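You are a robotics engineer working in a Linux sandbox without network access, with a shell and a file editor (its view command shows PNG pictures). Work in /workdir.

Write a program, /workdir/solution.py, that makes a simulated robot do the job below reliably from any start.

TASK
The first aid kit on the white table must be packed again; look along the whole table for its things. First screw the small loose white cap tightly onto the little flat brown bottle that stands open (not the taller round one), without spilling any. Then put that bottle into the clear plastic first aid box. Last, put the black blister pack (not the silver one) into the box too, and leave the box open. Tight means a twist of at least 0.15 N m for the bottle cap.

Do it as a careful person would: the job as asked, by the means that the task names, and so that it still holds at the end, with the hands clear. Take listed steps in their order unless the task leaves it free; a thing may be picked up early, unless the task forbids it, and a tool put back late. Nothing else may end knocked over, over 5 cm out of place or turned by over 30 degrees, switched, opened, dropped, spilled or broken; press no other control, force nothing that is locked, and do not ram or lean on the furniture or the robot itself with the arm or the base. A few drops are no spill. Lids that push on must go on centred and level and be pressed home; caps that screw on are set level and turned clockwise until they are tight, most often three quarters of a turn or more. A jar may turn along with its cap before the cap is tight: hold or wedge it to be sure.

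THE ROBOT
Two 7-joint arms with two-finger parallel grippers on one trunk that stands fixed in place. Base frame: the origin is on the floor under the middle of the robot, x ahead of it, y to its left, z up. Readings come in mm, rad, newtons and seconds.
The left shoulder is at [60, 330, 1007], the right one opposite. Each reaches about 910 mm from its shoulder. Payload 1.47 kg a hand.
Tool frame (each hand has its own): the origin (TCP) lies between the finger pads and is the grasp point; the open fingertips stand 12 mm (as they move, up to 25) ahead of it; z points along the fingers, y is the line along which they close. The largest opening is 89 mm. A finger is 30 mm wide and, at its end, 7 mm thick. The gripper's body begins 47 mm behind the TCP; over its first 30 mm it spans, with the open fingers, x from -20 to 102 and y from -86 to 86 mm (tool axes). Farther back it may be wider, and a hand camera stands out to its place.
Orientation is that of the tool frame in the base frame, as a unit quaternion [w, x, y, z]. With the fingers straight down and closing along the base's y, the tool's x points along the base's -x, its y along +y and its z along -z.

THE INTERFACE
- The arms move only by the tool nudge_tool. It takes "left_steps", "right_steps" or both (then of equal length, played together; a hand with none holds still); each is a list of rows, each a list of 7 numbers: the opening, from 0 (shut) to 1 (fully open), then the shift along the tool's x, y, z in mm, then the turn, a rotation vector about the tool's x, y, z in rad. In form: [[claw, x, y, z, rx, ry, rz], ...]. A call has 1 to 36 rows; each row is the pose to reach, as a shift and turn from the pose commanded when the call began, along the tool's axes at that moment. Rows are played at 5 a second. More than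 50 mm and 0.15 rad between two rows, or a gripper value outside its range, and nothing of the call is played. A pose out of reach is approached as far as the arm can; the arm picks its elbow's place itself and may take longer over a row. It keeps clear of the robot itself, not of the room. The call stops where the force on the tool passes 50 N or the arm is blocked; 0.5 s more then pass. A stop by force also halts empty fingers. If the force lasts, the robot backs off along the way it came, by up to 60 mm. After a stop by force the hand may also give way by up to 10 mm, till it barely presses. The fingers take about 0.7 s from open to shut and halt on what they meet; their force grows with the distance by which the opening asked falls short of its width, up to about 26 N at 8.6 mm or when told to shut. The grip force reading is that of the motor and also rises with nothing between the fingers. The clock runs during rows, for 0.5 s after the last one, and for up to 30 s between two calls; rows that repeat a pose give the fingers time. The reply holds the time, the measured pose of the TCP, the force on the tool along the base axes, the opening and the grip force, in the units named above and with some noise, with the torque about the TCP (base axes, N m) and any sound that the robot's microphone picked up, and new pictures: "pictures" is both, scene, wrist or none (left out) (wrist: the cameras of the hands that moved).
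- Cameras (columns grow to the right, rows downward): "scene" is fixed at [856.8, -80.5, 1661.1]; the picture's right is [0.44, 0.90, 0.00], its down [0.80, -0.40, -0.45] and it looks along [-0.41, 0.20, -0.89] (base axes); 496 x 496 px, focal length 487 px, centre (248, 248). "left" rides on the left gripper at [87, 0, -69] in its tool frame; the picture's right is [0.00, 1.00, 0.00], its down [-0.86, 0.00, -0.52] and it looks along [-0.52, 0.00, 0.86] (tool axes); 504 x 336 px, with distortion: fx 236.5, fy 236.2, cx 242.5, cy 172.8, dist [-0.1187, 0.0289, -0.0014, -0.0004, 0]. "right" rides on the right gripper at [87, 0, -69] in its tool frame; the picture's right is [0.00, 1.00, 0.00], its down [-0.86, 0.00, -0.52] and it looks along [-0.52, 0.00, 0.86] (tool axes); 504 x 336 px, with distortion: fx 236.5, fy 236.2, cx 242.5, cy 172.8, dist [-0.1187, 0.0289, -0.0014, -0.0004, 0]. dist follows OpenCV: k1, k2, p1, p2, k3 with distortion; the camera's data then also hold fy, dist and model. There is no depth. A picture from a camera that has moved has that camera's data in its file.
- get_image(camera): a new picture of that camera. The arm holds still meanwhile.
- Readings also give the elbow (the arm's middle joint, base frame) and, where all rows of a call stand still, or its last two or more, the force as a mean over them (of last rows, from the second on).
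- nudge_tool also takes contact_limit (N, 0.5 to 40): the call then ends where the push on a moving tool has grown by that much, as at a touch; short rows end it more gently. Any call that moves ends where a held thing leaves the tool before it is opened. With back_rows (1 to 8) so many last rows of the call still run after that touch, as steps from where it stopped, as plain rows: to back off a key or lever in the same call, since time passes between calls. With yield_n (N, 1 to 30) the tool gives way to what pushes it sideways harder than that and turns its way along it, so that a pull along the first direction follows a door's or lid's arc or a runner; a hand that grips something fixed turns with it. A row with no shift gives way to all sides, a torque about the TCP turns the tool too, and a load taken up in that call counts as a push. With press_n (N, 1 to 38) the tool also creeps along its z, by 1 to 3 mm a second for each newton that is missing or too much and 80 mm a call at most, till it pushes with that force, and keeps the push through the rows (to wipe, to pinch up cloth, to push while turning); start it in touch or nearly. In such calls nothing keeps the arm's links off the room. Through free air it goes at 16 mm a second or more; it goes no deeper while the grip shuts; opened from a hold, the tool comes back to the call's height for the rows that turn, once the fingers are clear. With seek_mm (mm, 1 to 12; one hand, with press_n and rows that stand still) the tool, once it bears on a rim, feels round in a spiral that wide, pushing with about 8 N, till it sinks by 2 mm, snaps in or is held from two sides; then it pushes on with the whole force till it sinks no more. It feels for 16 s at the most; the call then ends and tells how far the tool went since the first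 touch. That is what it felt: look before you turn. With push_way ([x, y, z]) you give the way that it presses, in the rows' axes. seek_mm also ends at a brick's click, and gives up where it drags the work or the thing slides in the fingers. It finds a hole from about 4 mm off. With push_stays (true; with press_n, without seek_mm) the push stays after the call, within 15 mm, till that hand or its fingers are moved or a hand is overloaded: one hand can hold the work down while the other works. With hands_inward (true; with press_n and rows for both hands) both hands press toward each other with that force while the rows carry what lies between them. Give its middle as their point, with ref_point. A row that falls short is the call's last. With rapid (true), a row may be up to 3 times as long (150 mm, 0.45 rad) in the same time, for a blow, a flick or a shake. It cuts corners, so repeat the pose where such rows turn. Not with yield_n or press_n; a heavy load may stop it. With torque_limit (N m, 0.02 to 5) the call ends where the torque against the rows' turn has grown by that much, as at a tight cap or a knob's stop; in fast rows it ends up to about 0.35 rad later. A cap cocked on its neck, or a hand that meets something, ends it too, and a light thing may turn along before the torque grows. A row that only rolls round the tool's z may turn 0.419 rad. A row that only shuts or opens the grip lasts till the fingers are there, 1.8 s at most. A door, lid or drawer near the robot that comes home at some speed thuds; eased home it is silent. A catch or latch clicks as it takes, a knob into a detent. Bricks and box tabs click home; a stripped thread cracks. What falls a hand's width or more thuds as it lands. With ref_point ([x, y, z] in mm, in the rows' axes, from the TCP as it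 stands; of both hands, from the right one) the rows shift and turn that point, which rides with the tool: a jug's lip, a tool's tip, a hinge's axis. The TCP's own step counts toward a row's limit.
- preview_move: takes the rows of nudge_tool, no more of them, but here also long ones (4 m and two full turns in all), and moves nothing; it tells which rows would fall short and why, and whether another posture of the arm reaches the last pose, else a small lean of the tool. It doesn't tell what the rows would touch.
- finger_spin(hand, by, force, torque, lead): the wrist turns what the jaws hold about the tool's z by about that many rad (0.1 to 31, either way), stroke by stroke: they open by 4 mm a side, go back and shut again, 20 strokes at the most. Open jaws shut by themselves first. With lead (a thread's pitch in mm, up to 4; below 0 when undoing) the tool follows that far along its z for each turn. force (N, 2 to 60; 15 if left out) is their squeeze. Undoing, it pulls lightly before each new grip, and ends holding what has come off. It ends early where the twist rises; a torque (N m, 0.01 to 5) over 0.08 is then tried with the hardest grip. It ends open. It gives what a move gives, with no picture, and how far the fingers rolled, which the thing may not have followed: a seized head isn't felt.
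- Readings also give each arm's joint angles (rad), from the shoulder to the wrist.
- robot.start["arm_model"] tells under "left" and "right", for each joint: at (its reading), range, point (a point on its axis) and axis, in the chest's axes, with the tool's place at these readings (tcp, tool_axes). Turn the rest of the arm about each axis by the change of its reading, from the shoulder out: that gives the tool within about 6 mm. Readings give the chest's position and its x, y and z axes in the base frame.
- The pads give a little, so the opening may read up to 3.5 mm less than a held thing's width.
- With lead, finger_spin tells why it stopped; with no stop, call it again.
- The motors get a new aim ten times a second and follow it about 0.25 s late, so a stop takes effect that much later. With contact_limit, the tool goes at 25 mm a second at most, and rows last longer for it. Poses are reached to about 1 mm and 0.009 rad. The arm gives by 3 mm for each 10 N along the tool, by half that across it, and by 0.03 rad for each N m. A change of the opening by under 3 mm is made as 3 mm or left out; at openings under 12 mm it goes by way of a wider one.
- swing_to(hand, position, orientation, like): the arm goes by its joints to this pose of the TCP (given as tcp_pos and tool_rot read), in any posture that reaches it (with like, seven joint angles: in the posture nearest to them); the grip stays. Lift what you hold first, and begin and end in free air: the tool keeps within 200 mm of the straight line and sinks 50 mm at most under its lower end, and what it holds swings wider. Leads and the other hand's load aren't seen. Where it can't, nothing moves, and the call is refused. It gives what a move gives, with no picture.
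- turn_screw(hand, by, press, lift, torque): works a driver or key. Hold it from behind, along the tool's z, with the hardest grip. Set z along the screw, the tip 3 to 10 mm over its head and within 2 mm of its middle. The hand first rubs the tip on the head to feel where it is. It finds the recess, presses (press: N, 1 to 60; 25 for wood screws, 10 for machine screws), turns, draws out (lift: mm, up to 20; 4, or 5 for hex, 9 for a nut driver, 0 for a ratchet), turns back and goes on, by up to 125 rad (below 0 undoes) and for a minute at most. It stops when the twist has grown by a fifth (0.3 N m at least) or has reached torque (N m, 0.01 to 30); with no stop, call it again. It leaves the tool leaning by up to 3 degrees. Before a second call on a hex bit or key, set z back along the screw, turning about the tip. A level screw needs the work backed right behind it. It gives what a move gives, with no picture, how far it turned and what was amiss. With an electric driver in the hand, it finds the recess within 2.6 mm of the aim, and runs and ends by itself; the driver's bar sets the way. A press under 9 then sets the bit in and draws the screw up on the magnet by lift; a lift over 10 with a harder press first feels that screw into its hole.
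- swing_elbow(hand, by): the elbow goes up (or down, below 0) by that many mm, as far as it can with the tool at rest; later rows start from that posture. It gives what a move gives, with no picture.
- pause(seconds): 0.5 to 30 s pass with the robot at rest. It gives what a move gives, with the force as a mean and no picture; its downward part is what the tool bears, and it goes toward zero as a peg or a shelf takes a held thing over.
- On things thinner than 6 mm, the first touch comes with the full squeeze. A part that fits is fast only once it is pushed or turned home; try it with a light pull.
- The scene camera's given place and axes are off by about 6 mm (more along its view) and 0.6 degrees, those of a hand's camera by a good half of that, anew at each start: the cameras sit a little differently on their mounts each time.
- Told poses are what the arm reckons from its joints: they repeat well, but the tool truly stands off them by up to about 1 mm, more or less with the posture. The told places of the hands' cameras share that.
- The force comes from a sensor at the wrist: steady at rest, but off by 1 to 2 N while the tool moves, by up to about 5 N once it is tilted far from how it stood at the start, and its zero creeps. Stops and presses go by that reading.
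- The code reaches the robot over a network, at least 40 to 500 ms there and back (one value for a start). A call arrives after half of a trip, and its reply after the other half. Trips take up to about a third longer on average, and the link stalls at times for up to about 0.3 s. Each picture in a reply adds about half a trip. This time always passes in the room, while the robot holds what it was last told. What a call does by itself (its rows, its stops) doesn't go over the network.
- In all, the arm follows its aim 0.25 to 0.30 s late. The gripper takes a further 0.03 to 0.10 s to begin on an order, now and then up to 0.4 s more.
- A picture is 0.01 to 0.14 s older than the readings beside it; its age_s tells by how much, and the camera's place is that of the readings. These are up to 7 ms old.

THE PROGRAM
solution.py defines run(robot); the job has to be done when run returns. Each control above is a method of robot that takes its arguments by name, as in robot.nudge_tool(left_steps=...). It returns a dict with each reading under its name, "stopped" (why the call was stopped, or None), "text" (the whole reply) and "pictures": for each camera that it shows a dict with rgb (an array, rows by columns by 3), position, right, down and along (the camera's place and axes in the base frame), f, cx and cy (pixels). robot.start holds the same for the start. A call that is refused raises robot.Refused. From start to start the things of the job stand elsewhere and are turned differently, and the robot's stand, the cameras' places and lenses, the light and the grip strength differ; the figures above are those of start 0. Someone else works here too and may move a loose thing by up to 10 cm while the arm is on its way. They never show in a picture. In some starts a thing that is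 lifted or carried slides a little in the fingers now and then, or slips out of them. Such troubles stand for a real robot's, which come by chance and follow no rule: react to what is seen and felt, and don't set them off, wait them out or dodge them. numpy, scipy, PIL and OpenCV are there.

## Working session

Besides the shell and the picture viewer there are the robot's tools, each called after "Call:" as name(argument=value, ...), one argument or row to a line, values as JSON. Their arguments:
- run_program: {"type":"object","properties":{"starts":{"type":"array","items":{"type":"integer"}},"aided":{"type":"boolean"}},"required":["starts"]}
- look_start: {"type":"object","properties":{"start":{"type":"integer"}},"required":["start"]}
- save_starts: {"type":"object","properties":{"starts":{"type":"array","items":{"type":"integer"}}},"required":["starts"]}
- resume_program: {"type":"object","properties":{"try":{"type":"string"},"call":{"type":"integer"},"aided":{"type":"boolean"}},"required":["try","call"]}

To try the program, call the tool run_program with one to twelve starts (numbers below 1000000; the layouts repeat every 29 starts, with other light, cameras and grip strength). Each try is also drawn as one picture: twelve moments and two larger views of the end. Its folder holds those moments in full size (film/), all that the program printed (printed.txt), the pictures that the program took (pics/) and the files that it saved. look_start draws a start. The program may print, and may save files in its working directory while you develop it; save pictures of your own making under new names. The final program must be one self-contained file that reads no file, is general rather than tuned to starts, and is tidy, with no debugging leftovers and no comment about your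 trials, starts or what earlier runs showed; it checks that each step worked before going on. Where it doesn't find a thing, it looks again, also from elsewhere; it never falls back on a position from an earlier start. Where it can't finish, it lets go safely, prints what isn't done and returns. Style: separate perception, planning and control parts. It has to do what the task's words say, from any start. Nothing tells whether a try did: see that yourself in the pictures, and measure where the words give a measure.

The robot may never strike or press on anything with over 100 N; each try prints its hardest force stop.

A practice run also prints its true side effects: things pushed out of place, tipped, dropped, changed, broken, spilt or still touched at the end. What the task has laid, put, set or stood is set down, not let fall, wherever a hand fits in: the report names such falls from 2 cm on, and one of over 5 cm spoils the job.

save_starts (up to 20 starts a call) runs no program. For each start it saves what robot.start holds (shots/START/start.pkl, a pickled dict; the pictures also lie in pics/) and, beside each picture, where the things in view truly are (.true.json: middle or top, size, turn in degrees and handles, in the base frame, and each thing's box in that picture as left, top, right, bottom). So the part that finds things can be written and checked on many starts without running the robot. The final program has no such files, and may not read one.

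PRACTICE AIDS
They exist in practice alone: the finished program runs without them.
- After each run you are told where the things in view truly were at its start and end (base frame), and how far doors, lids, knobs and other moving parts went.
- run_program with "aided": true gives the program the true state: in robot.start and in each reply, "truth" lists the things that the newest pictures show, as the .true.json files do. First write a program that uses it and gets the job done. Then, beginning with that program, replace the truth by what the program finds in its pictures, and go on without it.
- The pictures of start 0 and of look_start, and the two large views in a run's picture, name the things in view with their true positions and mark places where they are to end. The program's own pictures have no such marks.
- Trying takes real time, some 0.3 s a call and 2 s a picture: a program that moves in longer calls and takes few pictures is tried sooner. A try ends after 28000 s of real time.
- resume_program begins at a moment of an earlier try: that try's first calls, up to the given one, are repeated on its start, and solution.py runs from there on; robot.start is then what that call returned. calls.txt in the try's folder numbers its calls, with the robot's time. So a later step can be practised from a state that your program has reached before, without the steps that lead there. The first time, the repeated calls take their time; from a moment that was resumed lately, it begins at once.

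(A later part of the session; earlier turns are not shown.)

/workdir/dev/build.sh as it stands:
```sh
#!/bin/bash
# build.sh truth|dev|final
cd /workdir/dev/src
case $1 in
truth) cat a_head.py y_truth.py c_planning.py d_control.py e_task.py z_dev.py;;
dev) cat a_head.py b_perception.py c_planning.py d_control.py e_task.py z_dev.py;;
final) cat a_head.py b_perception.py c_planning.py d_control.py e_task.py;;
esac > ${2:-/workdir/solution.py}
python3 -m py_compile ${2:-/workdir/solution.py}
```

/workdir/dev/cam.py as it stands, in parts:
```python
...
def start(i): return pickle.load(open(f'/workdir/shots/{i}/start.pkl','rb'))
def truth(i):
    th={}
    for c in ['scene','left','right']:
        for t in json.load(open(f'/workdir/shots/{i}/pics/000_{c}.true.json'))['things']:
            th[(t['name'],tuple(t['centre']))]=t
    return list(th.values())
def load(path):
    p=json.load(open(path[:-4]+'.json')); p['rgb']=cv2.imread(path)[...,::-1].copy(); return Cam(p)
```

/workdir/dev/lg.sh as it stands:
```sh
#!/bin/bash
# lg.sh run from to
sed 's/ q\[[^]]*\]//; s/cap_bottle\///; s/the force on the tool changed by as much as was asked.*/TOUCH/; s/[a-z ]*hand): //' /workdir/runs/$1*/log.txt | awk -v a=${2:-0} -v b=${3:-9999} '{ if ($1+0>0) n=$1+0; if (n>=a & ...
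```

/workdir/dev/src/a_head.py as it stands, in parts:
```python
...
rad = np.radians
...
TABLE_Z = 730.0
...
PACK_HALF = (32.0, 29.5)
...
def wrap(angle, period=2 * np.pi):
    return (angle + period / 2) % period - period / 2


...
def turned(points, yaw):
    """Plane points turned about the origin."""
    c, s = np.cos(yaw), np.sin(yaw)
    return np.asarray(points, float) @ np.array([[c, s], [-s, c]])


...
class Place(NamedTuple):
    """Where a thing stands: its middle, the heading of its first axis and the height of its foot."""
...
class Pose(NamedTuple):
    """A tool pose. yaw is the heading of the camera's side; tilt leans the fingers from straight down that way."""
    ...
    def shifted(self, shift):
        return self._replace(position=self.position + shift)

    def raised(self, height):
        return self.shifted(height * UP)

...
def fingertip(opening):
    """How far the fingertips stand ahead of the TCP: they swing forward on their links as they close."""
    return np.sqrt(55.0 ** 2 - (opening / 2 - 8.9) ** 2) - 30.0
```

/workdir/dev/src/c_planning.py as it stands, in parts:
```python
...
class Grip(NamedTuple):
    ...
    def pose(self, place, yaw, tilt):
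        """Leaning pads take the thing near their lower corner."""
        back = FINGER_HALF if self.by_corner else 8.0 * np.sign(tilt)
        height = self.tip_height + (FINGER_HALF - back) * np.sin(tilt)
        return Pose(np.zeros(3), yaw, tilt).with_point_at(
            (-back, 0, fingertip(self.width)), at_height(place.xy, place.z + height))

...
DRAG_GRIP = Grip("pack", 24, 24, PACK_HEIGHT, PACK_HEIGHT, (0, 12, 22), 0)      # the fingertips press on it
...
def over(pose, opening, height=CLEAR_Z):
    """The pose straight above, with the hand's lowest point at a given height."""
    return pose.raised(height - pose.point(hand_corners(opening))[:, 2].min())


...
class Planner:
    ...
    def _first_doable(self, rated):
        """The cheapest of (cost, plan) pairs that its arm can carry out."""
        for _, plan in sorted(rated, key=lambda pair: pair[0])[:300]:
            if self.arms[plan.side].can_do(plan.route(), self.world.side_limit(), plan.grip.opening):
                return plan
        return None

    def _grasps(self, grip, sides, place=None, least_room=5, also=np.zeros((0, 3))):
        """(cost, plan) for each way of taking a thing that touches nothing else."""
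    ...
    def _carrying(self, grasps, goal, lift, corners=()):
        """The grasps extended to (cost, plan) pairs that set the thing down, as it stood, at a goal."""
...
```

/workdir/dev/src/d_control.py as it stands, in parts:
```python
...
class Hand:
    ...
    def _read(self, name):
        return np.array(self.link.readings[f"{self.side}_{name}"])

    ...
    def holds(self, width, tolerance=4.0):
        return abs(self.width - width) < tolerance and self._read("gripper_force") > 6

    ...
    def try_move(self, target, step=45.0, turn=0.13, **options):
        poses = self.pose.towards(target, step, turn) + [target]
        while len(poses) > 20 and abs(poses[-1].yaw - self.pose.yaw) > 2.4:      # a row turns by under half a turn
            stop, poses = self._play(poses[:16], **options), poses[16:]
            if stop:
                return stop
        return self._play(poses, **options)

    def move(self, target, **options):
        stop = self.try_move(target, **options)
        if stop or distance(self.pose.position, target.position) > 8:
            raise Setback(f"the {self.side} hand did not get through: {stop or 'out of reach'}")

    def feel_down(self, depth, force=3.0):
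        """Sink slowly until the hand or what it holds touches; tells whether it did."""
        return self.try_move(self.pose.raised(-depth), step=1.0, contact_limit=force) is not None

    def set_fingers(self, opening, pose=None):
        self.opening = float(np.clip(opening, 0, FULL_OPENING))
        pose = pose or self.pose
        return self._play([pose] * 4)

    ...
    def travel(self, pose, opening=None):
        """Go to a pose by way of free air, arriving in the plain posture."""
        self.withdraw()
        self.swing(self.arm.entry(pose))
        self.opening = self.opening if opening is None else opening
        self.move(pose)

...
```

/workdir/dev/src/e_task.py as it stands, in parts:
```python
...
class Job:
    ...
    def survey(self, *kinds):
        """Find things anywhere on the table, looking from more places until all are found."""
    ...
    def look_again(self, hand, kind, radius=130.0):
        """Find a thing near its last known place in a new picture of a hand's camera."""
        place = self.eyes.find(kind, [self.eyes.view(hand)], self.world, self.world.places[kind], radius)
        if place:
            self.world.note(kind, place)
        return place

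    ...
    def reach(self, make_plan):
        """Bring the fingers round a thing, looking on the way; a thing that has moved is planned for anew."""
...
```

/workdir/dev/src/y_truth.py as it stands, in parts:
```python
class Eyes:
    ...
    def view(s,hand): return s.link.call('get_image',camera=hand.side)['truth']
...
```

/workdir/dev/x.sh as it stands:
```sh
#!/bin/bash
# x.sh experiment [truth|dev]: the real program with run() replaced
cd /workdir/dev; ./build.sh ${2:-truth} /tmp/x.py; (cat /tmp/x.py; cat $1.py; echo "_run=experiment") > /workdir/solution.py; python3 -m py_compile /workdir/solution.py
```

View /workdir/start0/pics/000_scene.png

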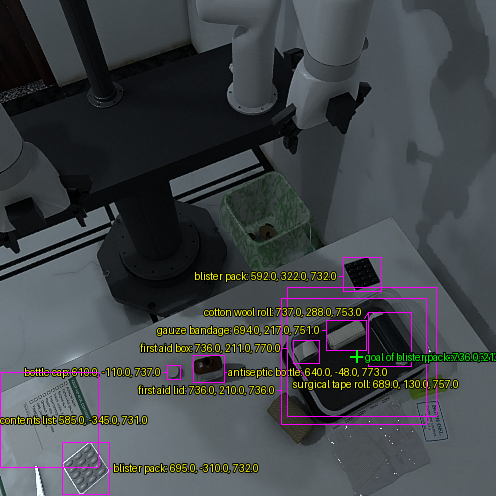

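```bash
cd /workdir; ls runs/022_start8 runs/026_start1 shots/0 shots/0/pics v | head -80; dev/lg.sh 022_start8 0 200 150 | head -190
```

```text
runs/022_start8:
calls.txt
film.png
log.txt
printed.txt
shots.pkl
solution.py

runs/026_start1:
calls.txt
film.png
log.txt
printed.txt
shots.pkl
solution.py

shots/0:
pics
start.pkl

shots/0/pics:
000_left.json
000_left.png
000_left.true.json
000_right.json
000_right.png
000_right.true.json
000_scene.json
000_scene.png
000_scene.true.json

v:
a.png
grip.png
grip2.png
scene0.png
scene1.png
wr.png
start
1 survey/scene_view pic scene
2 3.3 l survey/look_from/swing [560.5,250.0,999.6] y0 t25 F[0.3,-0.1,0.1] Tz0.0 w88.8/0.1 e329  
3 survey/look_from/view pic left
4 7.5 r survey/look_from/swing [560.0,-200.7,999.5] y0 t25 F[-0.2,-0.8,-0.7] Tz0.06 w88.8/0.1 e-326  
5 survey/look_from/view pic right
6 9.3 l survey/look_from/swing [700.1,199.8,1000.3] y0 t25 F[0.3,0.5,0.5] Tz-0.03 w88.8/0.1 e301  
7 survey/look_from/view pic left
8 11.1 r survey/look_from/swing [700.2,-160.0,999.6] y0 t25 F[-0.3,-0.7,-0.6] Tz0.04 w88.8/0.1 e-289  
9 survey/look_from/view pic right
    # find box [786.0, 211.0, 770.0] 1.0 0
    # find bottle [599.0, 179.0, 773.0] 52.0 0
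    # find cap [660.0, -110.0, 737.0] 0.0 0
    # find pack [686.0, 426.0, 732.0] -62.0 0
10 12.9 l survey/park/swing [429.8,320.0,1019.8] y-0 t0 F[0.1,0.1,0.2] Tz0.0 w88.8/0.0 e332  
11 14.7 r survey/park/swing [429.8,-320.0,1020.0] y-0 t0 F[0.0,0.1,-0.2] Tz0.0 w88.8/0.1 e-332  
12 17.2 l hold_bottle/transfer/reach/travel/swing [598.9,180.7,980.1] y-23 t-0 F[0.6,-0.2,0.4] Tz0.0 w88.8/0.0 e295  
13 19.5 l hold_bottle/transfer/reach/travel/move [599.3,177.6,878.2] y-23 t0 F[0.1,0.0,0.2] Tz0.0 w47.7/0.0 e289  
14 hold_bottle/transfer/reach/look_again/view pic left
    # find bottle [599.0, 179.0, 773.0] 52.0 0
15 20.9 l hold_bottle/transfer/reach/move [599.4,179.0,849.0] y-23 t0 F[0.0,0.0,0.6] Tz0.01 w47.7/0.1 e287  
16 hold_bottle/transfer/reach/look_again/view pic left
    # find bottle [599.0, 179.0, 773.0] 52.0 0
17 22.1 l hold_bottle/transfer/reach/move [599.2,179.0,848.8] y-23 t-0 F[0.5,0.5,0.3] Tz0.0 w47.7/0.0 e286  
18 24.0 l hold_bottle/transfer/close_on/move [598.7,178.9,830.7] y-23 t0 F[0.2,0.0,0.5] Tz0.01 w47.7/0.0 e285  
19 25.4 l hold_bottle/transfer/close_on/set_fingers [598.7,178.9,830.8] y-23 t0 F[0.4,0.3,0.4] Tz0.0 w24.8/0.0 e285  
20 26.9 l hold_bottle/transfer/close_on/set_fingers [599.2,178.7,831.0] y-23 t-0 F[-0.1,0.0,0.6] Tz0.01 w16.8/28.0 e285  
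21 27.9 l hold_bottle/transfer/carry [598.8,179.6,835.5] y-23 t0 F[0.5,0.5,-0.5] Tz0.01 w16.8/28.2 e286  
22 32.6 l hold_bottle/transfer/carry [568.8,-20.4,836.6] y45 t-0 F[0.4,0.0,0.2] Tz0.0 w16.8/27.9 e197  
23 35.0 l hold_bottle/transfer/set_down/feel_down [569.0,-20.2,831.2] y45 t-0 F[0.5,0.0,0.5] Tz0.01 w16.8/27.8 e196TOUCH
24 36.7 l hold_bottle/transfer/set_down/set_fingers [569.0,-20.2,831.2] y45 t-0 F[0.3,0.0,0.4] Tz0.0 w26.9/0.1 e196  
25 38.1 l hold_bottle/transfer/move [568.7,-19.9,879.8] y45 t-0 F[0.5,0.2,0.3] Tz0.01 w26.9/0.1 e205  
26 39.6 l hold_bottle/reach/travel/withdraw/move [537.7,0.4,980.7] y45 t-0 F[0.4,0.3,0.5] Tz0.0 w26.9/0.1 e235  
27 41.8 l hold_bottle/reach/travel/swing [518.8,69.1,979.8] y120 t-45 F[0.0,-0.1,0.3] Tz0.0 w26.9/0.1 e324  
28 43.3 l hold_bottle/reach/travel/move [517.6,68.8,858.8] y120 t-45 F[0.6,0.1,0.3] Tz-0.06 w56.1/0.1 e282  
29 hold_bottle/reach/look_again/view pic left
    # find bottle [569.0, -20.0, 773.0] 120.0 0
30 44.9 l hold_bottle/reach/move [539.1,32.1,816.2] y120 t-45 F[0.6,-0.3,-0.1] Tz-0.04 w56.1/0.0 e249  
31 hold_bottle/reach/look_again/view pic left
    # find bottle [569.0, -20.0, 773.0] 120.0 0
32 46.1 l hold_bottle/reach/move [539.2,32.5,816.4] y120 t-45 F[0.5,-0.5,0.0] Tz-0.02 w56.1/0.0 e249  
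33 49.5 l hold_bottle/close_on/move [556.2,2.2,781.7] y120 t-45 F[0.3,0.0,0.4] Tz-0.02 w56.1/0.0 e224  
34 51.0 l hold_bottle/close_on/set_fingers [555.9,0.9,780.6] y120 t-45 F[0.5,-0.2,0.4] Tz-0.03 w35.9/0.1 e223  
35 52.5 l hold_bottle/close_on/set_fingers [557.4,1.9,780.8] y120 t-45 F[0.5,-0.1,0.9] Tz0.0 w27.9/27.7 e223  
36 55.0 r reach/travel/swing [604.0,-131.2,979.9] y-15 t-0 F[0.2,0.2,0.1] Tz0.0 w88.8/0.0 e-279  
37 57.2 r reach/travel/move [660.3,-109.2,877.8] y-15 t-0 F[0.1,0.1,0.1] Tz0.0 w48.3/0.0 e-256  
38 reach/look_again/view pic right
    # find cap [660.0, -110.0, 737.0] 0.0 0
39 59.5 r reach/move [660.8,-110.6,776.6] y-15 t0 F[-0.3,0.2,0.3] Tz0.0 w48.3/0.0 e-247  
40 reach/look_again/view pic right
    # find cap [660.0, -110.0, 737.0] 0.0 0
41 60.7 r reach/move [659.4,-109.1,775.1] y-15 t0 F[0.0,0.1,0.2] Tz0.01 w48.3/0.3 e-247  
42 62.5 r close_on/move [660.2,-110.6,757.9] y-15 t0 F[0.1,0.2,0.3] Tz0.01 w48.3/0.1 e-246  
43 64.0 r close_on/set_fingers [660.1,-110.6,756.8] y-16 t0 F[0.1,0.1,0.4] Tz0.01 w31.3/0.1 e-245  
44 65.5 r close_on/set_fingers [660.1,-109.5,757.0] y-15 t-0 F[0.3,0.1,0.4] Tz0.0 w22.9/28.1 e-247  
45 67.7 r carry [659.5,-109.3,878.5] y-15 t0 F[0.1,0.2,-0.1] Tz-0.01 w22.9/27.8 e-255  
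46 70.0 r seat_cap/carry [568.9,-20.0,878.7] y-20 t0 F[0.3,0.0,0.2] Tz0.0 w22.9/27.9 e-236  
47 seat_cap/view pic right
    # find bottle [569.0, -19.0, 774.0] 120.0 0
    # find cap [569.0, -20.0, 859.0] -4.0 0
48 72.0 r seat_cap/move [569.1,-19.1,853.6] y-20 t0 F[0.2,-0.1,0.3] Tz0.0 w22.9/27.1 e-232  
49 75.3 r seat_cap/feel_down [569.3,-19.1,844.2] y-20 t0 F[0.0,0.1,0.5] Tz0.01 w22.9/28.1 e-231TOUCH
50 79.2 r seat_cap/seek [569.7,-19.4,836.0] y-20 t-0 F[0.4,0.4,1.1] Tz0.01 w22.9/27.9 e-229it sank and bears again,or is held from two sides; the comm
51 82.7 r screw_cap [569.4,-19.6,835.4] y-100 t-0 F[-1.0,0.1,0.2] Tz0.01 w22.9/28.1 e-205  
52 84.2 r screw_cap/set_fingers [569.3,-19.6,835.4] y-100 t-0 F[0.0,0.1,0.1] Tz0.0 w34.0/0.1 e-205  
53 87.2 r screw_cap/move [570.4,-19.1,835.5] y-20 t-0 F[0.2,0.2,0.3] Tz0.0 w34.0/0.0 e-229  
54 88.7 r screw_cap/set_fingers [569.8,-19.3,835.6] y-20 t-0 F[1.5,-0.8,0.2] Tz0.01 w22.9/28.3 e-229  
55 92.2 r screw_cap [569.3,-20.0,834.8] y-100 t0 F[-0.5,-0.7,2.7] Tz0.02 w22.9/27.8 e-204  
56 93.6 r screw_cap/set_fingers [569.4,-19.9,833.8] y-100 t0 F[0.3,0.1,0.2] Tz0.0 w34.0/0.0 e-204  
57 96.7 r screw_cap/move [569.8,-18.8,835.0] y-20 t0 F[0.1,0.1,0.3] Tz0.0 w34.0/0.1 e-230  
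58 98.1 r screw_cap/set_fingers [569.4,-19.5,835.1] y-20 t-0 F[0.2,0.8,0.3] Tz0.01 w22.9/27.9 e-230  
59 101.6 r screw_cap [569.6,-19.0,834.2] y-100 t0 F[-0.9,-0.1,2.7] Tz0.01 w22.9/27.4 e-203  
60 103.2 r screw_cap/set_fingers [570.5,-19.4,833.8] y-100 t0 F[0.2,0.2,0.1] Tz0.0 w34.0/0.1 e-203  
61 106.3 r screw_cap/move [569.3,-20.1,834.0] y-20 t-0 F[0.0,0.3,0.1] Tz-0.01 w34.0/0.1 e-229  
62 107.8 r screw_cap/set_fingers [569.6,-19.4,834.4] y-20 t0 F[0.5,-0.4,0.6] Tz0.0 w22.9/28.1 e-229  
63 111.7 r screw_cap [569.6,-19.1,833.6] y-100 t0 F[-1.2,-2.3,2.7] Tz0.02 w22.9/27.6 e-204  
64 113.2 r screw_cap/set_fingers [569.4,-19.5,832.4] y-100 t-1 F[0.2,0.3,0.4] Tz0.0 w34.0/0.0 e-205  
65 116.2 r screw_cap/move [569.7,-18.9,833.8] y-20 t0 F[0.3,0.2,0.3] Tz0.0 w34.0/0.1 e-228  
66 117.7 r screw_cap/set_fingers [569.8,-18.8,833.9] y-20 t0 F[-0.6,-0.3,2.6] Tz0.02 w22.9/27.8 e-228  
67 119.2 r screw_cap [569.4,-19.4,833.7] y-41 t0 F[0.1,0.0,1.4] Tz-0.14 w22.9/27.8 e-222the torque grew by the amount asked; the commanded pose is now
68 120.3 r screw_cap [569.4,-19.2,833.7] y-44 t0 F[-0.1,0.0,2.7] Tz0.15 w22.9/27.6 e-221  
69 121.3 r screw_cap [569.7,-19.3,833.6] y-49 t-0 F[-0.5,0.5,2.5] Tz0.18 w22.9/28.2 e-220  
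70 122.4 r screw_cap [569.9,-19.0,833.6] y-52 t-0 F[-2.3,-0.7,4.7] Tz0.23 w22.9/27.7 e-219  
71 124.3 r set_fingers [570.3,-19.7,832.1] y-53 t-0 F[0.3,0.3,0.3] Tz0.0 w48.1/0.0 e-219  
72 125.5 r park/withdraw/move [570.1,-20.1,878.1] y-53 t-0 F[0.2,0.2,0.1] Tz0.0 w48.1/0.0 e-227  
73 127.0 r park/withdraw/move [554.9,-29.0,980.3] y-53 t-0 F[0.2,0.3,0.1] Tz-0.01 w48.1/0.0 e-246  
74 129.6 r park/swing [429.7,-320.5,1020.1] y0 t0 F[0.2,0.2,0.2] Tz0.0 w48.1/0.1 e-332  
75 131.1 l set_fingers [557.0,2.0,780.6] y120 t-45 F[0.4,-0.2,0.5] Tz-0.02 w56.5/0.0 e223  
76 132.6 l stow_bottle/inspect_box/look_from/withdraw/move [516.8,69.1,859.0] y120 t-45 F[0.7,-0.3,0.2] Tz-0.05 w56.5/0.2 e282  
77 134.1 l stow_bottle/inspect_box/look_from/withdraw/move [517.0,69.0,979.7] y120 t-45 F[0.0,-0.2,0.4] Tz0.02 w56.5/0.0 e323  
78 136.7 l stow_bottle/inspect_box/look_from/swing [756.5,181.8,949.6] y-0 t25 F[0.5,-0.2,0.1] Tz0.02 w56.5/0.1 e283  
79 138.1 l stow_bottle/inspect_box/look_from/set_fingers [755.8,180.9,950.1] y0 t25 F[0.6,-0.6,0.1] Tz0.05 w88.8/0.1 e283  
80 stow_bottle/inspect_box/look_from/view pic left
81 139.3 l stow_bottle/inspect_box/look_from/swing [755.8,240.7,950.3] y0 t25 F[0.6,-0.2,-0.5] Tz0.03 w88.8/0.2 e303  
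82 stow_bottle/inspect_box/look_from/view pic left
    # find box [786.0, 211.0, 770.0] 1.0 0
83 143.2 l stow_bottle/transfer/reach/travel/swing [537.8,1.1,980.3] y-15 t12 F[0.0,-0.8,0.7] Tz0.04 w88.8/0.0 e264  
84 144.7 l stow_bottle/transfer/reach/travel/move [572.0,-18.8,880.1] y-15 t12 F[0.2,0.2,0.1] Tz0.01 w48.7/0.1 e229  
85 stow_bottle/transfer/reach/look_again/view pic left
    # find bottle [569.0, -19.0, 773.0] 120.0 0
86 146.1 l stow_bottle/transfer/reach/move [570.7,-20.1,856.3] y-15 t12 F[0.7,-0.1,0.2] Tz0.01 w48.7/0.0 e224  
87 stow_bottle/transfer/reach/look_again/view pic left
    # find bottle [569.0, -19.0, 773.0] 120.0 0
88 147.3 l stow_bottle/transfer/reach/move [571.6,-20.3,855.3] y-15 t12 F[0.2,-0.1,0.2] Tz0.02 w48.7/0.1 e225  
89 149.3 l stow_bottle/transfer/close_on/move [571.9,-19.7,833.8] y-15 t12 F[0.3,0.0,0.2] Tz0.01 w48.7/0.1 e220  
90 150.8 l stow_bottle/transfer/close_on/set_fingers [571.9,-19.7,833.9] y-15 t12 F[0.6,0.2,0.0] Tz0.01 w30.9/0.0 e220  
91 152.3 l stow_bottle/transfer/close_on/set_fingers [571.4,-19.5,833.9] y-15 t12 F[1.0,-0.1,2.3] Tz0.0 w22.9/28.3 e221  
92 154.1 l stow_bottle/transfer/carry [571.5,-19.4,922.0] y-15 t12 F[0.3,0.1,-0.4] Tz0.01 w22.9/28.4 e238  
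93 157.6 l stow_bottle/transfer/carry [774.9,139.1,927.6] y-44 t12 F[0.7,0.0,-1.1] Tz0.0 w22.9/28.3 e275  
94 161.6 l stow_bottle/transfer/set_down [776.1,138.0,849.8] y-44 t12 F[0.1,0.1,-0.4] Tz0.02 w22.9/27.6 e277  
95 165.2 l stow_bottle/transfer/set_down/feel_down [776.1,137.5,839.8] y-44 t12 F[0.9,-0.5,0.6] Tz0.01 w22.9/27.6 e277TOUCH
96 166.6 l stow_bottle/transfer/set_down/set_fingers [776.1,137.5,839.8] y-44 t12 F[0.5,0.0,0.1] Tz0.01 w32.8/0.0 e277  
97 168.2 l stow_bottle/transfer/move [775.9,137.9,882.5] y-44 t12 F[0.5,0.0,-0.1] Tz0.02 w32.8/0.1 e277  
98 stow_bottle/view pic left
99 170.2 l stow_pack/inspect_box/look_from/withdraw/move [619.8,179.9,980.3] y-44 t12 F[0.4,-0.2,0.5] Tz0.01 w32.8/0.0 e312  
100 172.2 l stow_pack/inspect_box/look_from/swing [756.6,181.0,950.6] y0 t25 F[0.5,-0.2,0.0] Tz0.02 w32.8/0.0 e283  
101 174.0 l stow_pack/inspect_box/look_from/set_fingers [756.5,181.2,949.8] y0 t25 F[0.4,0.1,0.1] Tz0.01 w88.4/0.0 e283  
102 stow_pack/inspect_box/look_from/view pic left
103 175.9 l stow_pack/inspect_box/look_from/withdraw/move [626.3,209.2,980.6] y0 t25 F[0.1,0.3,0.0] Tz-0.01 w88.4/0.1 e312  
104 177.3 l stow_pack/inspect_box/look_from/swing [756.4,240.7,949.3] y0 t25 F[0.0,0.3,0.5] Tz-0.01 w88.4/0.2 e302  
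105 stow_pack/inspect_box/look_from/view pic left
    # find box [786.0, 211.0, 770.0] 1.0 0
106 179.5 l stow_pack/transfer/reach/travel/withdraw/move [634.7,256.3,980.6] y0 t25 F[0.6,0.3,0.2] Tz-0.01 w88.4/0.1 e319  
107 182.6 l stow_pack/transfer/reach/travel/swing [632.7,304.7,980.2] y118 t27 F[-0.3,0.1,0.1] Tz0.01 w88.4/0.0 e287  
108 184.2 l stow_pack/transfer/reach/travel/move [683.6,430.7,875.9] y118 t27 F[0.6,0.6,0.2] Tz0.07 w78.3/0.1 e326  
109 stow_pack/transfer/reach/look_again/view pic left
    # find pack [686.0, 426.0, 732.0] -62.0 0
110 186.5 l stow_pack/transfer/reach/move [684.5,429.9,764.8] y118 t27 F[0.5,0.5,0.0] Tz0.06 w78.3/0.0 e329  
111 stow_pack/transfer/reach/look_again/view pic left
    # find pack [642.0, 373.0, 732.0] -59.0 0
112 188.9 l stow_pack/reach/travel/withdraw/move [683.6,428.8,877.1] y118 t27 F[0.3,0.5,0.4] Tz0.06 w78.3/0.0 e325  
113 190.7 l stow_pack/reach/travel/withdraw/move [632.3,304.5,979.6] y118 t27 F[0.1,0.1,-0.1] Tz0.03 w78.3/0.0 e288  
114 194.0 l stow_pack/reach/travel/swing [638.1,305.0,979.9] y1 t0 F[0.3,0.0,0.2] Tz0.01 w78.3/0.0 e325  
115 195.5 l stow_pack/reach/travel/move [641.8,373.3,879.8] y1 t-0 F[0.6,0.3,0.4] Tz0.02 w23.5/0.0 e342  
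116 stow_pack/reach/look_again/view pic left
    # find pack [642.0, 373.0, 732.0] -59.0 0
117 197.7 l stow_pack/reach/move [642.1,372.3,768.5] y1 t0 F[0.3,0.1,0.4] Tz0.02 w23.5/0.1 e345  
118 stow_pack/reach/look_again/view pic left
    # find pack [642.0, 373.0, 732.0] -59.0 0
119 198.9 l stow_pack/reach/move [642.4,373.5,767.4] y1 t0 F[0.4,0.0,0.3] Tz0.01 w23.5/0.0 e345  
120 201.5 l stow_pack/drag/feel_down [642.0,373.6,759.6] y1 t0 F[0.3,0.1,0.3] Tz0.02 w23.5/0.1 e346TOUCH
121 204.6 l stow_pack/drag [619.0,372.5,759.4] y26 t0 F[1.3,0.3,4.4] Tz0.0 w23.5/0.1 e333  
122 205.6 l stow_pack/drag [616.8,372.8,759.2] y26 t0 F[1.3,0.0,4.7] Tz0.0 w23.1/0.1 e334  
123 207.9 l stow_pack/move [616.2,372.9,877.4] y26 t-0 F[0.1,-0.2,0.4] Tz0.01 w23.5/0.1 e332  
124 stow_pack/look_again/view pic left
    # find pack [617.0, 372.0, 732.0] -37.0 0
125 210.3 l stow_pack/transfer/reach/travel/withdraw/move [641.8,373.1,880.3] y0 t-0 F[0.5,-0.1,0.4] Tz0.02 w23.5/0.0 e339  
126 211.9 l stow_pack/transfer/reach/travel/withdraw/move [638.9,304.7,979.8] y0 t0 F[0.2,-0.1,0.2] Tz0.01 w23.5/0.0 e323  
127 214.4 l stow_pack/transfer/reach/travel/swing [617.5,305.3,979.9] y53 t33 F[0.7,0.5,0.2] Tz0.04 w23.5/0.0 e309  
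128 216.0 l stow_pack/transfer/reach/travel/move [618.3,373.1,877.5] y53 t33 F[0.5,0.2,0.3] Tz0.05 w77.7/0.0 e320  
129 stow_pack/transfer/reach/look_again/view pic left
    # find pack [617.0, 372.0, 732.0] -37.0 0
130 218.3 l stow_pack/transfer/reach/move [618.2,373.1,764.8] y53 t33 F[0.7,0.4,0.2] Tz0.04 w77.7/0.0 e306  
131 stow_pack/transfer/reach/look_again/view pic left
    # find pack [617.0, 372.0, 732.0] -37.0 0
132 219.5 l stow_pack/transfer/reach/move [618.0,373.0,765.0] y53 t33 F[0.7,-0.2,0.6] Tz0.07 w77.7/0.0 e305  
133 220.8 l stow_pack/transfer/close_on/pinch/move [617.7,373.1,758.9] y53 t33 F[0.5,0.3,0.6] Tz0.04 w77.7/0.1 e305  
134 223.4 l stow_pack/transfer/close_on/pinch/feel_down [617.9,372.6,752.2] y53 t33 F[0.5,0.3,1.2] Tz0.05 w77.7/0.1 e303TOUCH
135 224.9 l stow_pack/transfer/close_on/pinch/set_fingers [616.9,373.4,753.6] y53 t33 F[0.9,-0.6,2.4] Tz0.07 w70.8/0.8 e303  
136 226.3 l stow_pack/transfer/close_on/pinch/set_fingers [617.6,373.6,753.4] y53 t33 F[-2.1,-1.3,5.8] Tz0.06 w71.2/1.8 e304  
137 227.8 l stow_pack/transfer/close_on/pinch/set_fingers [619.3,371.7,756.8] y53 t33 F[-1.0,-1.8,11.4] Tz0.12 w59.6/19.2 e303  
138 228.8 l stow_pack/transfer/close_on/pinch [619.4,372.2,756.9] y53 t33 F[2.1,-2.2,10.6] Tz0.1 w59.6/16.8 e303  
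139 230.9 l stow_pack/transfer/carry [615.1,376.1,869.6] y53 t33 F[1.0,0.4,0.4] Tz0.06 w59.6/16.6 e318  
140 232.8 l stow_pack/transfer/carry [626.0,354.6,871.3] y52 t-0 F[0.7,0.0,0.3] Tz0.01 w59.6/16.4 e347  
141 235.2 l stow_pack/transfer/carry [626.5,355.0,870.9] y1 t-0 F[0.3,0.4,0.0] Tz0.02 w59.6/16.5 e359  
142 238.5 l stow_pack/transfer/carry [821.0,221.3,875.8] y1 t22 F[0.5,0.6,0.4] Tz-0.02 w59.6/16.1 e305  
143 243.7 l stow_pack/transfer/set_down [820.9,221.8,769.9] y1 t22 F[0.4,0.0,0.4] Tz0.02 w59.6/17.3 e302  
144 245.8 l stow_pack/transfer/set_down/feel_down [820.6,222.1,766.3] y1 t22 F[0.9,0.3,0.3] Tz0.01 w59.6/16.8 e301TOUCH
145 247.3 l stow_pack/transfer/set_down/set_fingers [821.1,221.7,767.0] y1 t22 F[0.4,0.2,-0.1] Tz0.01 w69.5/0.1 e302  
146 249.3 l stow_pack/transfer/move [820.9,221.8,878.8] y1 t22 F[1.0,0.3,0.3] Tz0.0 w69.5/0.1 e304  
147 stow_pack/view pic left
148 251.3 l inspect_box/look_from/withdraw/move [633.5,248.3,979.3] y1 t22 F[1.0,0.3,0.1] Tz0.0 w69.9/0.0 e323  
149 253.6 l inspect_box/look_from/swing [755.6,181.8,950.8] y0 t25 F[0.7,0.2,0.2] Tz0.0 w69.9/0.1 e284  
150 255.9 l inspect_box/look_from/set_fingers [756.1,180.5,949.6] y0 t25 F[0.8,0.3,0.6] Tz0.01 w88.8/0.1 e284  
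151 inspect_box/look_from/view pic left
152 257.9 l inspect_box/look_from/withdraw/move [626.4,209.0,979.9] y0 t25 F[0.6,-0.2,0.3] Tz0.03 w88.8/0.1 e312  
153 259.3 l inspect_box/look_from/swing [756.2,241.1,949.9] y0 t25 F[1.0,0.4,0.2] Tz-0.01 w88.8/0.1 e303  
154 inspect_box/look_from/view pic left
    # find box [786.0, 211.0, 770.0] 1.0 0
155 260.9 l park/withdraw/move [634.3,257.3,980.3] y0 t25 F[0.7,0.7,0.6] Tz-0.03 w88.8/0.0 e319  
156 262.5 l park/swing [429.9,320.6,1020.4] y0 t0 F[0.7,0.3,0.8] Tz0.01 w88.8/0.0 e331  
```

```bash
cd /workdir; for s in 1 3 10 23; do echo == $s; dev/lg.sh "022_start$s/" 0 999 150 2>/dev/null | grep -v '^ *#' | grep -E 'carry|pinch ' | tail -5 ; done; for s in 1 3 10 23; do echo == $s; grep -E 'stow_pack.*(carry|pinch )' runs/022_start$s/log.txt | sed 's/ q\[[^]]*\]//' | cut -c1-190; done; cat runs/026_start1/printed.txt runs/026_start3/printed.txt
```

```text
== 1
== 3
== 10
== 23
== 1
119 191.9 l stow_pack/transfer/close_on/pinch [531.8,421.9,754.9] y43 t40 F[-0.1,-1.2,9.5] Tz0.06 w63.6/24.7 e338  
120 194.2 l stow_pack/transfer/carry [530.0,422.0,871.5] y43 t40 F[0.7,0.4,-0.8] Tz0.02 w63.6/24.3 e338  
121 196.2 l stow_pack/transfer/carry [544.2,356.0,870.0] y43 t0 F[0.1,0.1,-0.4] Tz0.01 w63.6/23.9 e333  
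122 198.3 l stow_pack/transfer/carry [543.6,354.5,870.9] y1 t-0 F[0.0,-0.2,-0.3] Tz0.01 w53.0/0.0 e336  hand): the held thing left the tool; the commanded pose is now the measu ['heard: thud
== 3
125 229.2 l stow_pack/transfer/close_on/pinch [551.9,343.0,756.5] y86 t33 F[0.8,-2.6,9.2] Tz0.07 w58.3/17.1 e289  
126 231.4 l stow_pack/transfer/carry [548.9,346.6,870.8] y86 t33 F[0.4,0.3,-0.3] Tz0.03 w58.0/16.0 e303  
127 233.3 l stow_pack/transfer/carry [552.5,355.6,871.1] y86 t-0 F[0.9,0.0,-0.1] Tz0.0 w58.0/16.2 e334  
128 237.0 l stow_pack/transfer/carry [551.5,354.8,871.2] y1 t-0 F[0.7,0.0,-0.2] Tz0.0 w58.0/16.1 e341  
129 239.2 l stow_pack/transfer/carry [674.6,280.6,873.1] y1 t12 F[0.8,0.1,-0.1] Tz0.0 w54.0/0.0 e327  hand): the held thing left the tool; the commanded pose is now the measu 
== 10
120 210.8 l stow_pack/transfer/close_on/pinch [685.3,481.1,755.3] y113 t27 F[-1.0,-2.7,6.6] Tz-0.01 w57.7/16.8 e343  
121 212.6 l stow_pack/transfer/carry [682.4,482.1,845.2] y113 t27 F[-0.2,-0.3,-0.5] Tz-0.02 w54.9/0.1 e338  hand): the held thing left the tool; the commanded pose is now the measu 
== 23
132 218.0 l stow_pack/transfer/close_on/pinch [606.2,427.4,756.1] y66 t33 F[-1.9,-1.8,11.8] Tz0.09 w58.4/16.8 e315  
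133 220.0 l stow_pack/transfer/carry [603.5,430.6,870.5] y66 t33 F[0.2,-0.2,0.3] Tz0.01 w58.0/18.0 e325  
134 221.8 l stow_pack/transfer/carry [611.7,354.7,871.0] y66 t-0 F[-0.2,0.5,0.2] Tz0.01 w54.8/0.1 e343  hand): the held thing left the tool; the commanded pose is now the measu 
0 t40 w59.3/16.3 u:-24/1 u:-24/1 wait:-24/1 wait:-24/1 m:-24/1 m:-23/1 15
the fingers did not close on the black blister pack
2 t40 w59.7/18.2 u:-24/1 u:-24/1 wait:-23/1 wait:-23/1 m:-24/1 m:-24/1 15
3 t40 w63.2/23.3 u LOST 2
4 t40 w59.7/18.0 u:-24/2 u:-23/1 wait:-24/1 wait:-24/1 m:-24/1 m:-23/1 15
5 t40 w63.6/24.4 u:-23/0 u LOST 3
6 t40 w60.1/18.3 u:-24/2 u:-24/1 wait:-24/1 wait:-24/1 m LOST 6
no plan
```

```bash
cd /workdir; grep -H -E '/drag' runs/02[12]_start*/log.txt | sed 's/ q\[[^]]*\]//; s/runs\///; s/\/log.txt//; s/stow_pack\///' | cut -c1-210; python3 - <<'E'
import pickle,numpy as np
S=pickle.load(open('/workdir/shots/0/start.pkl','rb'))
print(np.round(S['arm_model']['left']['range'],2).tolist()); print(np.round(S['arm_model']['left']['point']).tolist())
import sys; sys.path.insert(0,'dev'); import cam
for i in range(29):
    T=cam.truth(i); b=[t for t in T if t['name']=='first aid box'][0]['centre']; p=[t for t in T if t['name']=='blister pack' and t['centre'][1]>-150]; o=[t for t in T if t['name']=='antiseptic bottle']
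    print(i,b[:2],'pack',p and (np.round(np.subtract(p[0]['centre'],b)[:2]).tolist(),p[0]['yaw']),'bottle',o and (np.round(np.subtract(o[0]['centre'],b)[:2]).tolist(),o[0]['yaw']))
E
```

```text
021_start0:120 205.3 l drag/feel_down [564.3,272.7,759.8] y-3 t-0 F[-0.1,0.2,-0.1] Tz-0.02 w23.7/0.0 e314 t hand): the force on the tool changed by as much as was asked; the comma 
021_start0:121 208.6 l drag [565.1,248.5,759.4] y22 t0 F[0.2,0.9,3.5] Tz-0.04 w23.7/0.1 e296  
021_start0:122 209.8 l drag [565.3,247.8,759.4] y22 t-0 F[0.2,1.2,5.0] Tz-0.03 w23.7/0.3 e296  
022_start20:113 235.3 l drag/feel_down [626.0,450.8,759.1] y-22 t-0 F[-0.3,0.2,0.4] Tz-0.01 w23.6/0.0 e367 t hand): the force on the tool changed by as much as was asked; the comma 
022_start20:114 239.0 l drag [576.0,451.8,758.9] y-47 t0 F[1.0,0.7,4.4] Tz0.0 w23.6/0.1 e378  
022_start20:115 240.5 l drag [574.6,451.1,759.2] y-47 t-0 F[-0.3,0.2,0.3] Tz0.0 w23.6/0.2 e377  hand): the force on the tool passed its limit at 50 N (the readings are  
022_start23:114 186.1 l drag/feel_down [761.6,398.3,759.1] y-71 t0 F[0.0,0.5,0.9] Tz0.0 w23.6/0.2 e358 t hand): the force on the tool changed by as much as was asked; the comma 
022_start23:115 192.9 l drag [586.3,422.2,759.1] y-71 t0 F[0.6,0.3,3.4] Tz0.01 w23.6/0.0 e363  
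022_start23:116 194.0 l drag [586.3,422.4,759.1] y-71 t0 F[0.3,-0.3,3.8] Tz0.01 w23.2/0.0 e363  
022_start8:120 201.5 l drag/feel_down [642.0,373.6,759.6] y1 t0 F[0.3,0.1,0.3] Tz0.02 w23.5/0.1 e346 t hand): the force on the tool changed by as much as was asked; the comma 
022_start8:121 204.6 l drag [619.0,372.5,759.4] y26 t0 F[1.3,0.3,4.4] Tz0.0 w23.5/0.1 e333  
022_start8:122 205.6 l drag [616.8,372.8,759.2] y26 t0 F[1.3,0.0,4.7] Tz0.0 w23.1/0.1 e334  
[[-3.05, 3.05], [-2.02, 2.06], [-3.05, 3.05], [-0.05, 3.16], [-3.05, 3.05], [-1.66, 3.11], [-3.05, 3.05]]
[[60.0, 330.0, 0.0], [60.0, 330.0, 0.0], [-33.0, 388.0, 272.0], [15.0, 378.0, 290.0], [352.0, 284.0, 267.0], [352.0, 284.0, 267.0], [425.0, 262.0, 170.0]]
0 [736.0, 211.0] pack ([-144.0, 111.0], -7.0) bottle ([-96.0, -259.0], -103.0)
1 [686.0, 261.0] pack ([-153.0, 162.0], -47.0) bottle ([-146.0, -264.0], 58.0)
2 [736.0, 211.0] pack ([-20.0, 210.0], 146.0) bottle ([-200.0, -42.0], -73.0)
3 [736.0, 211.0] pack ([-146.0, 186.0], 82.0) bottle ([-184.0, -337.0], -121.0)
4 [636.0, 211.0] pack ([-180.0, 181.0], 88.0) bottle ([110.0, -254.0], -75.0)
5 [686.0, 211.0] pack ([-161.0, 51.0], -150.0) bottle ([-155.0, -35.0], 154.0)
6 [736.0, 211.0] pack ([-145.0, 29.0], 69.0) bottle ([-57.0, -220.0], 52.0)
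7 [686.0, 211.0] pack ([-191.0, 109.0], -126.0) bottle ([-146.0, -413.0], -127.0)
8 [786.0, 211.0] pack ([-100.0, 215.0], -62.0) bottle ([-187.0, -32.0], 52.0)
9 [536.0, 211.0] pack ([-173.0, 192.0], 61.0) bottle ([96.0, -384.0], -13.0)
10 [786.0, 261.0] pack ([-100.0, 217.0], -67.0) bottle ([-197.0, -216.0], 63.0)
11 [736.0, 211.0] pack ([-154.0, 154.0], 117.0) bottle ([-190.0, -103.0], 72.0)
12 [636.0, 211.0] pack ([-181.0, 185.0], 61.0) bottle ([-118.0, -88.0], 92.0)
13 [736.0, 211.0] pack ([-164.0, 96.0], 116.0) bottle ([-102.0, -250.0], -149.0)
14 [786.0, 211.0] pack ([-179.0, 136.0], 152.0) bottle ([-48.0, -446.0], 69.0)
15 [736.0, 211.0] pack ([-180.0, 181.0], -113.0) bottle ([-141.0, 15.0], -52.0)
16 [786.0, 211.0] pack ([-163.0, 91.0], 176.0) bottle ([-37.0, -180.0], 121.0)
17 [786.0, 211.0] pack ([-169.0, 123.0], 137.0) bottle ([-162.0, -59.0], -146.0)
18 [686.0, 211.0] pack ([-198.0, 166.0], -151.0) bottle ([-151.0, -9.0], -142.0)
19 [736.0, 211.0] pack ([-158.0, 120.0], -171.0) bottle ([-10.0, -434.0], 144.0)
20 [736.0, 261.0] pack ([-111.0, 190.0], -67.0) bottle ([-124.0, -42.0], 109.0)
21 [736.0, 211.0] pack ([-155.0, 94.0], 138.0) bottle ([48.0, -237.0], -120.0)
22 [686.0, 211.0] pack ([-183.0, 163.0], 124.0) bottle ([-162.0, -115.0], 19.0)
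23 [736.0, 211.0] pack ([25.0, 187.0], -116.0) bottle ([-65.0, -394.0], 110.0)
24 [736.0, 261.0] pack ([-174.0, 41.0], -92.0) bottle ([-123.0, -163.0], 24.0)
25 [736.0, 211.0] pack ([-116.0, 185.0], 124.0) bottle ([-177.0, -11.0], -1.0)
26 [686.0, 211.0] pack ([-189.0, 167.0], 52.0) bottle ([-170.0, -14.0], -176.0)
27 [736.0, 211.0] pack ([-154.0, 89.0], 178.0) bottle ([-180.0, -72.0], -21.0)
28 [686.0, 211.0] pack ([-83.0, 180.0], -141.0) bottle ([-104.0, -443.0], -155.0)
```

```bash
cd /workdir; cat > dev/x2.py <<'E'
def experiment(robot):
    J=Job(robot); W=J.world; L=J.left; P=J.planner
    J.survey("box","bottle","cap","pack"); del W.places['cap']
    def tr(): return [t for t in J.link.truth if t['name']=='blister pack' and t['centre'][1]>-150][0]
    box=W.places['box']; edge=box.xy[0]-250; DEPTH=18
    y=min(W.places['pack'].xy[1],box.xy[1]+170)
    def gp(x,y,h,op=62): return Pose(np.array([x,y,TABLE_Z+h+fingertip(op)]),0.,0.)
    L.travel(gp(edge-40,y,125),78); J.eyes.view(L)
    L.move(gp(edge-40,y,12,78)); L.move(gp(edge-40,y,-DEPTH,78),step=4,contact_limit=3)
    s=L.try_move(gp(edge+5,y,-DEPTH,78),step=1.5,contact_limit=2.5); e=L.pose.position[0]+15
    print('edge felt',round(e-box.xy[0],1),bool(s)); L.move(L.pose.shifted([-5,0,0])); L.move(over(L.pose,78))
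    for rep in range(4):
      try:
        for k in range(4):
            pl=W.places['pack']; yaw=wrap(pl.yaw,np.pi/2); half=PACK_HALF[int(round((pl.yaw-yaw)/(np.pi/2)))%2]
            goal=Place(np.array([e+half-24,y]),pl.yaw-yaw)
            print(' pack',np.round(pl.xy-goal.xy,1),round(np.degrees(yaw)),half)
            if abs(pl.xy[0]-goal.xy[0])<2.5 and abs(yaw)<rad(6): break
            def mk():
                pl=W.places['pack']; yaw=wrap(pl.yaw,np.pi/2); g=Place(goal.xy,pl.yaw-yaw)
                off=np.array([8.,0]); a=Place(pl.xy+turned(off,yaw),pl.yaw); b=Place(g.xy+off,g.yaw)
                rated=[(c,p._replace(place=pl)) for c,p in P._carrying(P._grasps(DRAG_GRIP,['left'],a),b,0.,())]
                return P._first_doable(rated)
            plan=J.reach(mk)
            L.feel_down(16,force=2.5); p=plan.onward[-1]; L.try_move(p.raised(L.pose.position[2]-p.position[2]),step=6,turn=.04,press_n=4)
            L.move(over(L.pose,24),step=20); J.look_again(L,'pack')
        pl=W.places['pack']; w=2*PACK_HALF[1-int(round((pl.yaw-wrap(pl.yaw,np.pi/2))/(np.pi/2)))%2]
        g=gp(e-17,pl.xy[1],-DEPTH,w); L.travel(over(g,80),80); L.move(over(g,80,TABLE_Z+14)); J.eyes.view(L)
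        L.move(g,step=3,contact_limit=2.5); L.set_fingers(w+6,g); L.set_fingers(w-4,g)
        out=[f'{rep} w{L.width}/{L._read("gripper_force")}']
        def st():
            t=tr(); ok=L.holds(w,5); out.append(f"{t['centre'][2]-L.pose.position[2]+fingertip(w):.0f}/{t['tilt']}" if ok else 'LOST'); return ok
        up=g.raised(DEPTH+4); inb=up.shifted([70,0,0])
        for p in [up,inb,inb.raised(80),inb.raised(10),inb.raised(80),inb.raised(10)]:
            L.try_move(p,step=20)
            if not st(): break
        else: L.feel_down(25)
        print(*out); L.set_fingers(78); L.move(over(L.pose,78)); J.look_again(L,'pack')
        if tr()['centre'][2]<700: print('on floor'); break
      except Setback as ex: print(ex)
E
dev/x.sh x2 truth
```

```text
(no output)
```

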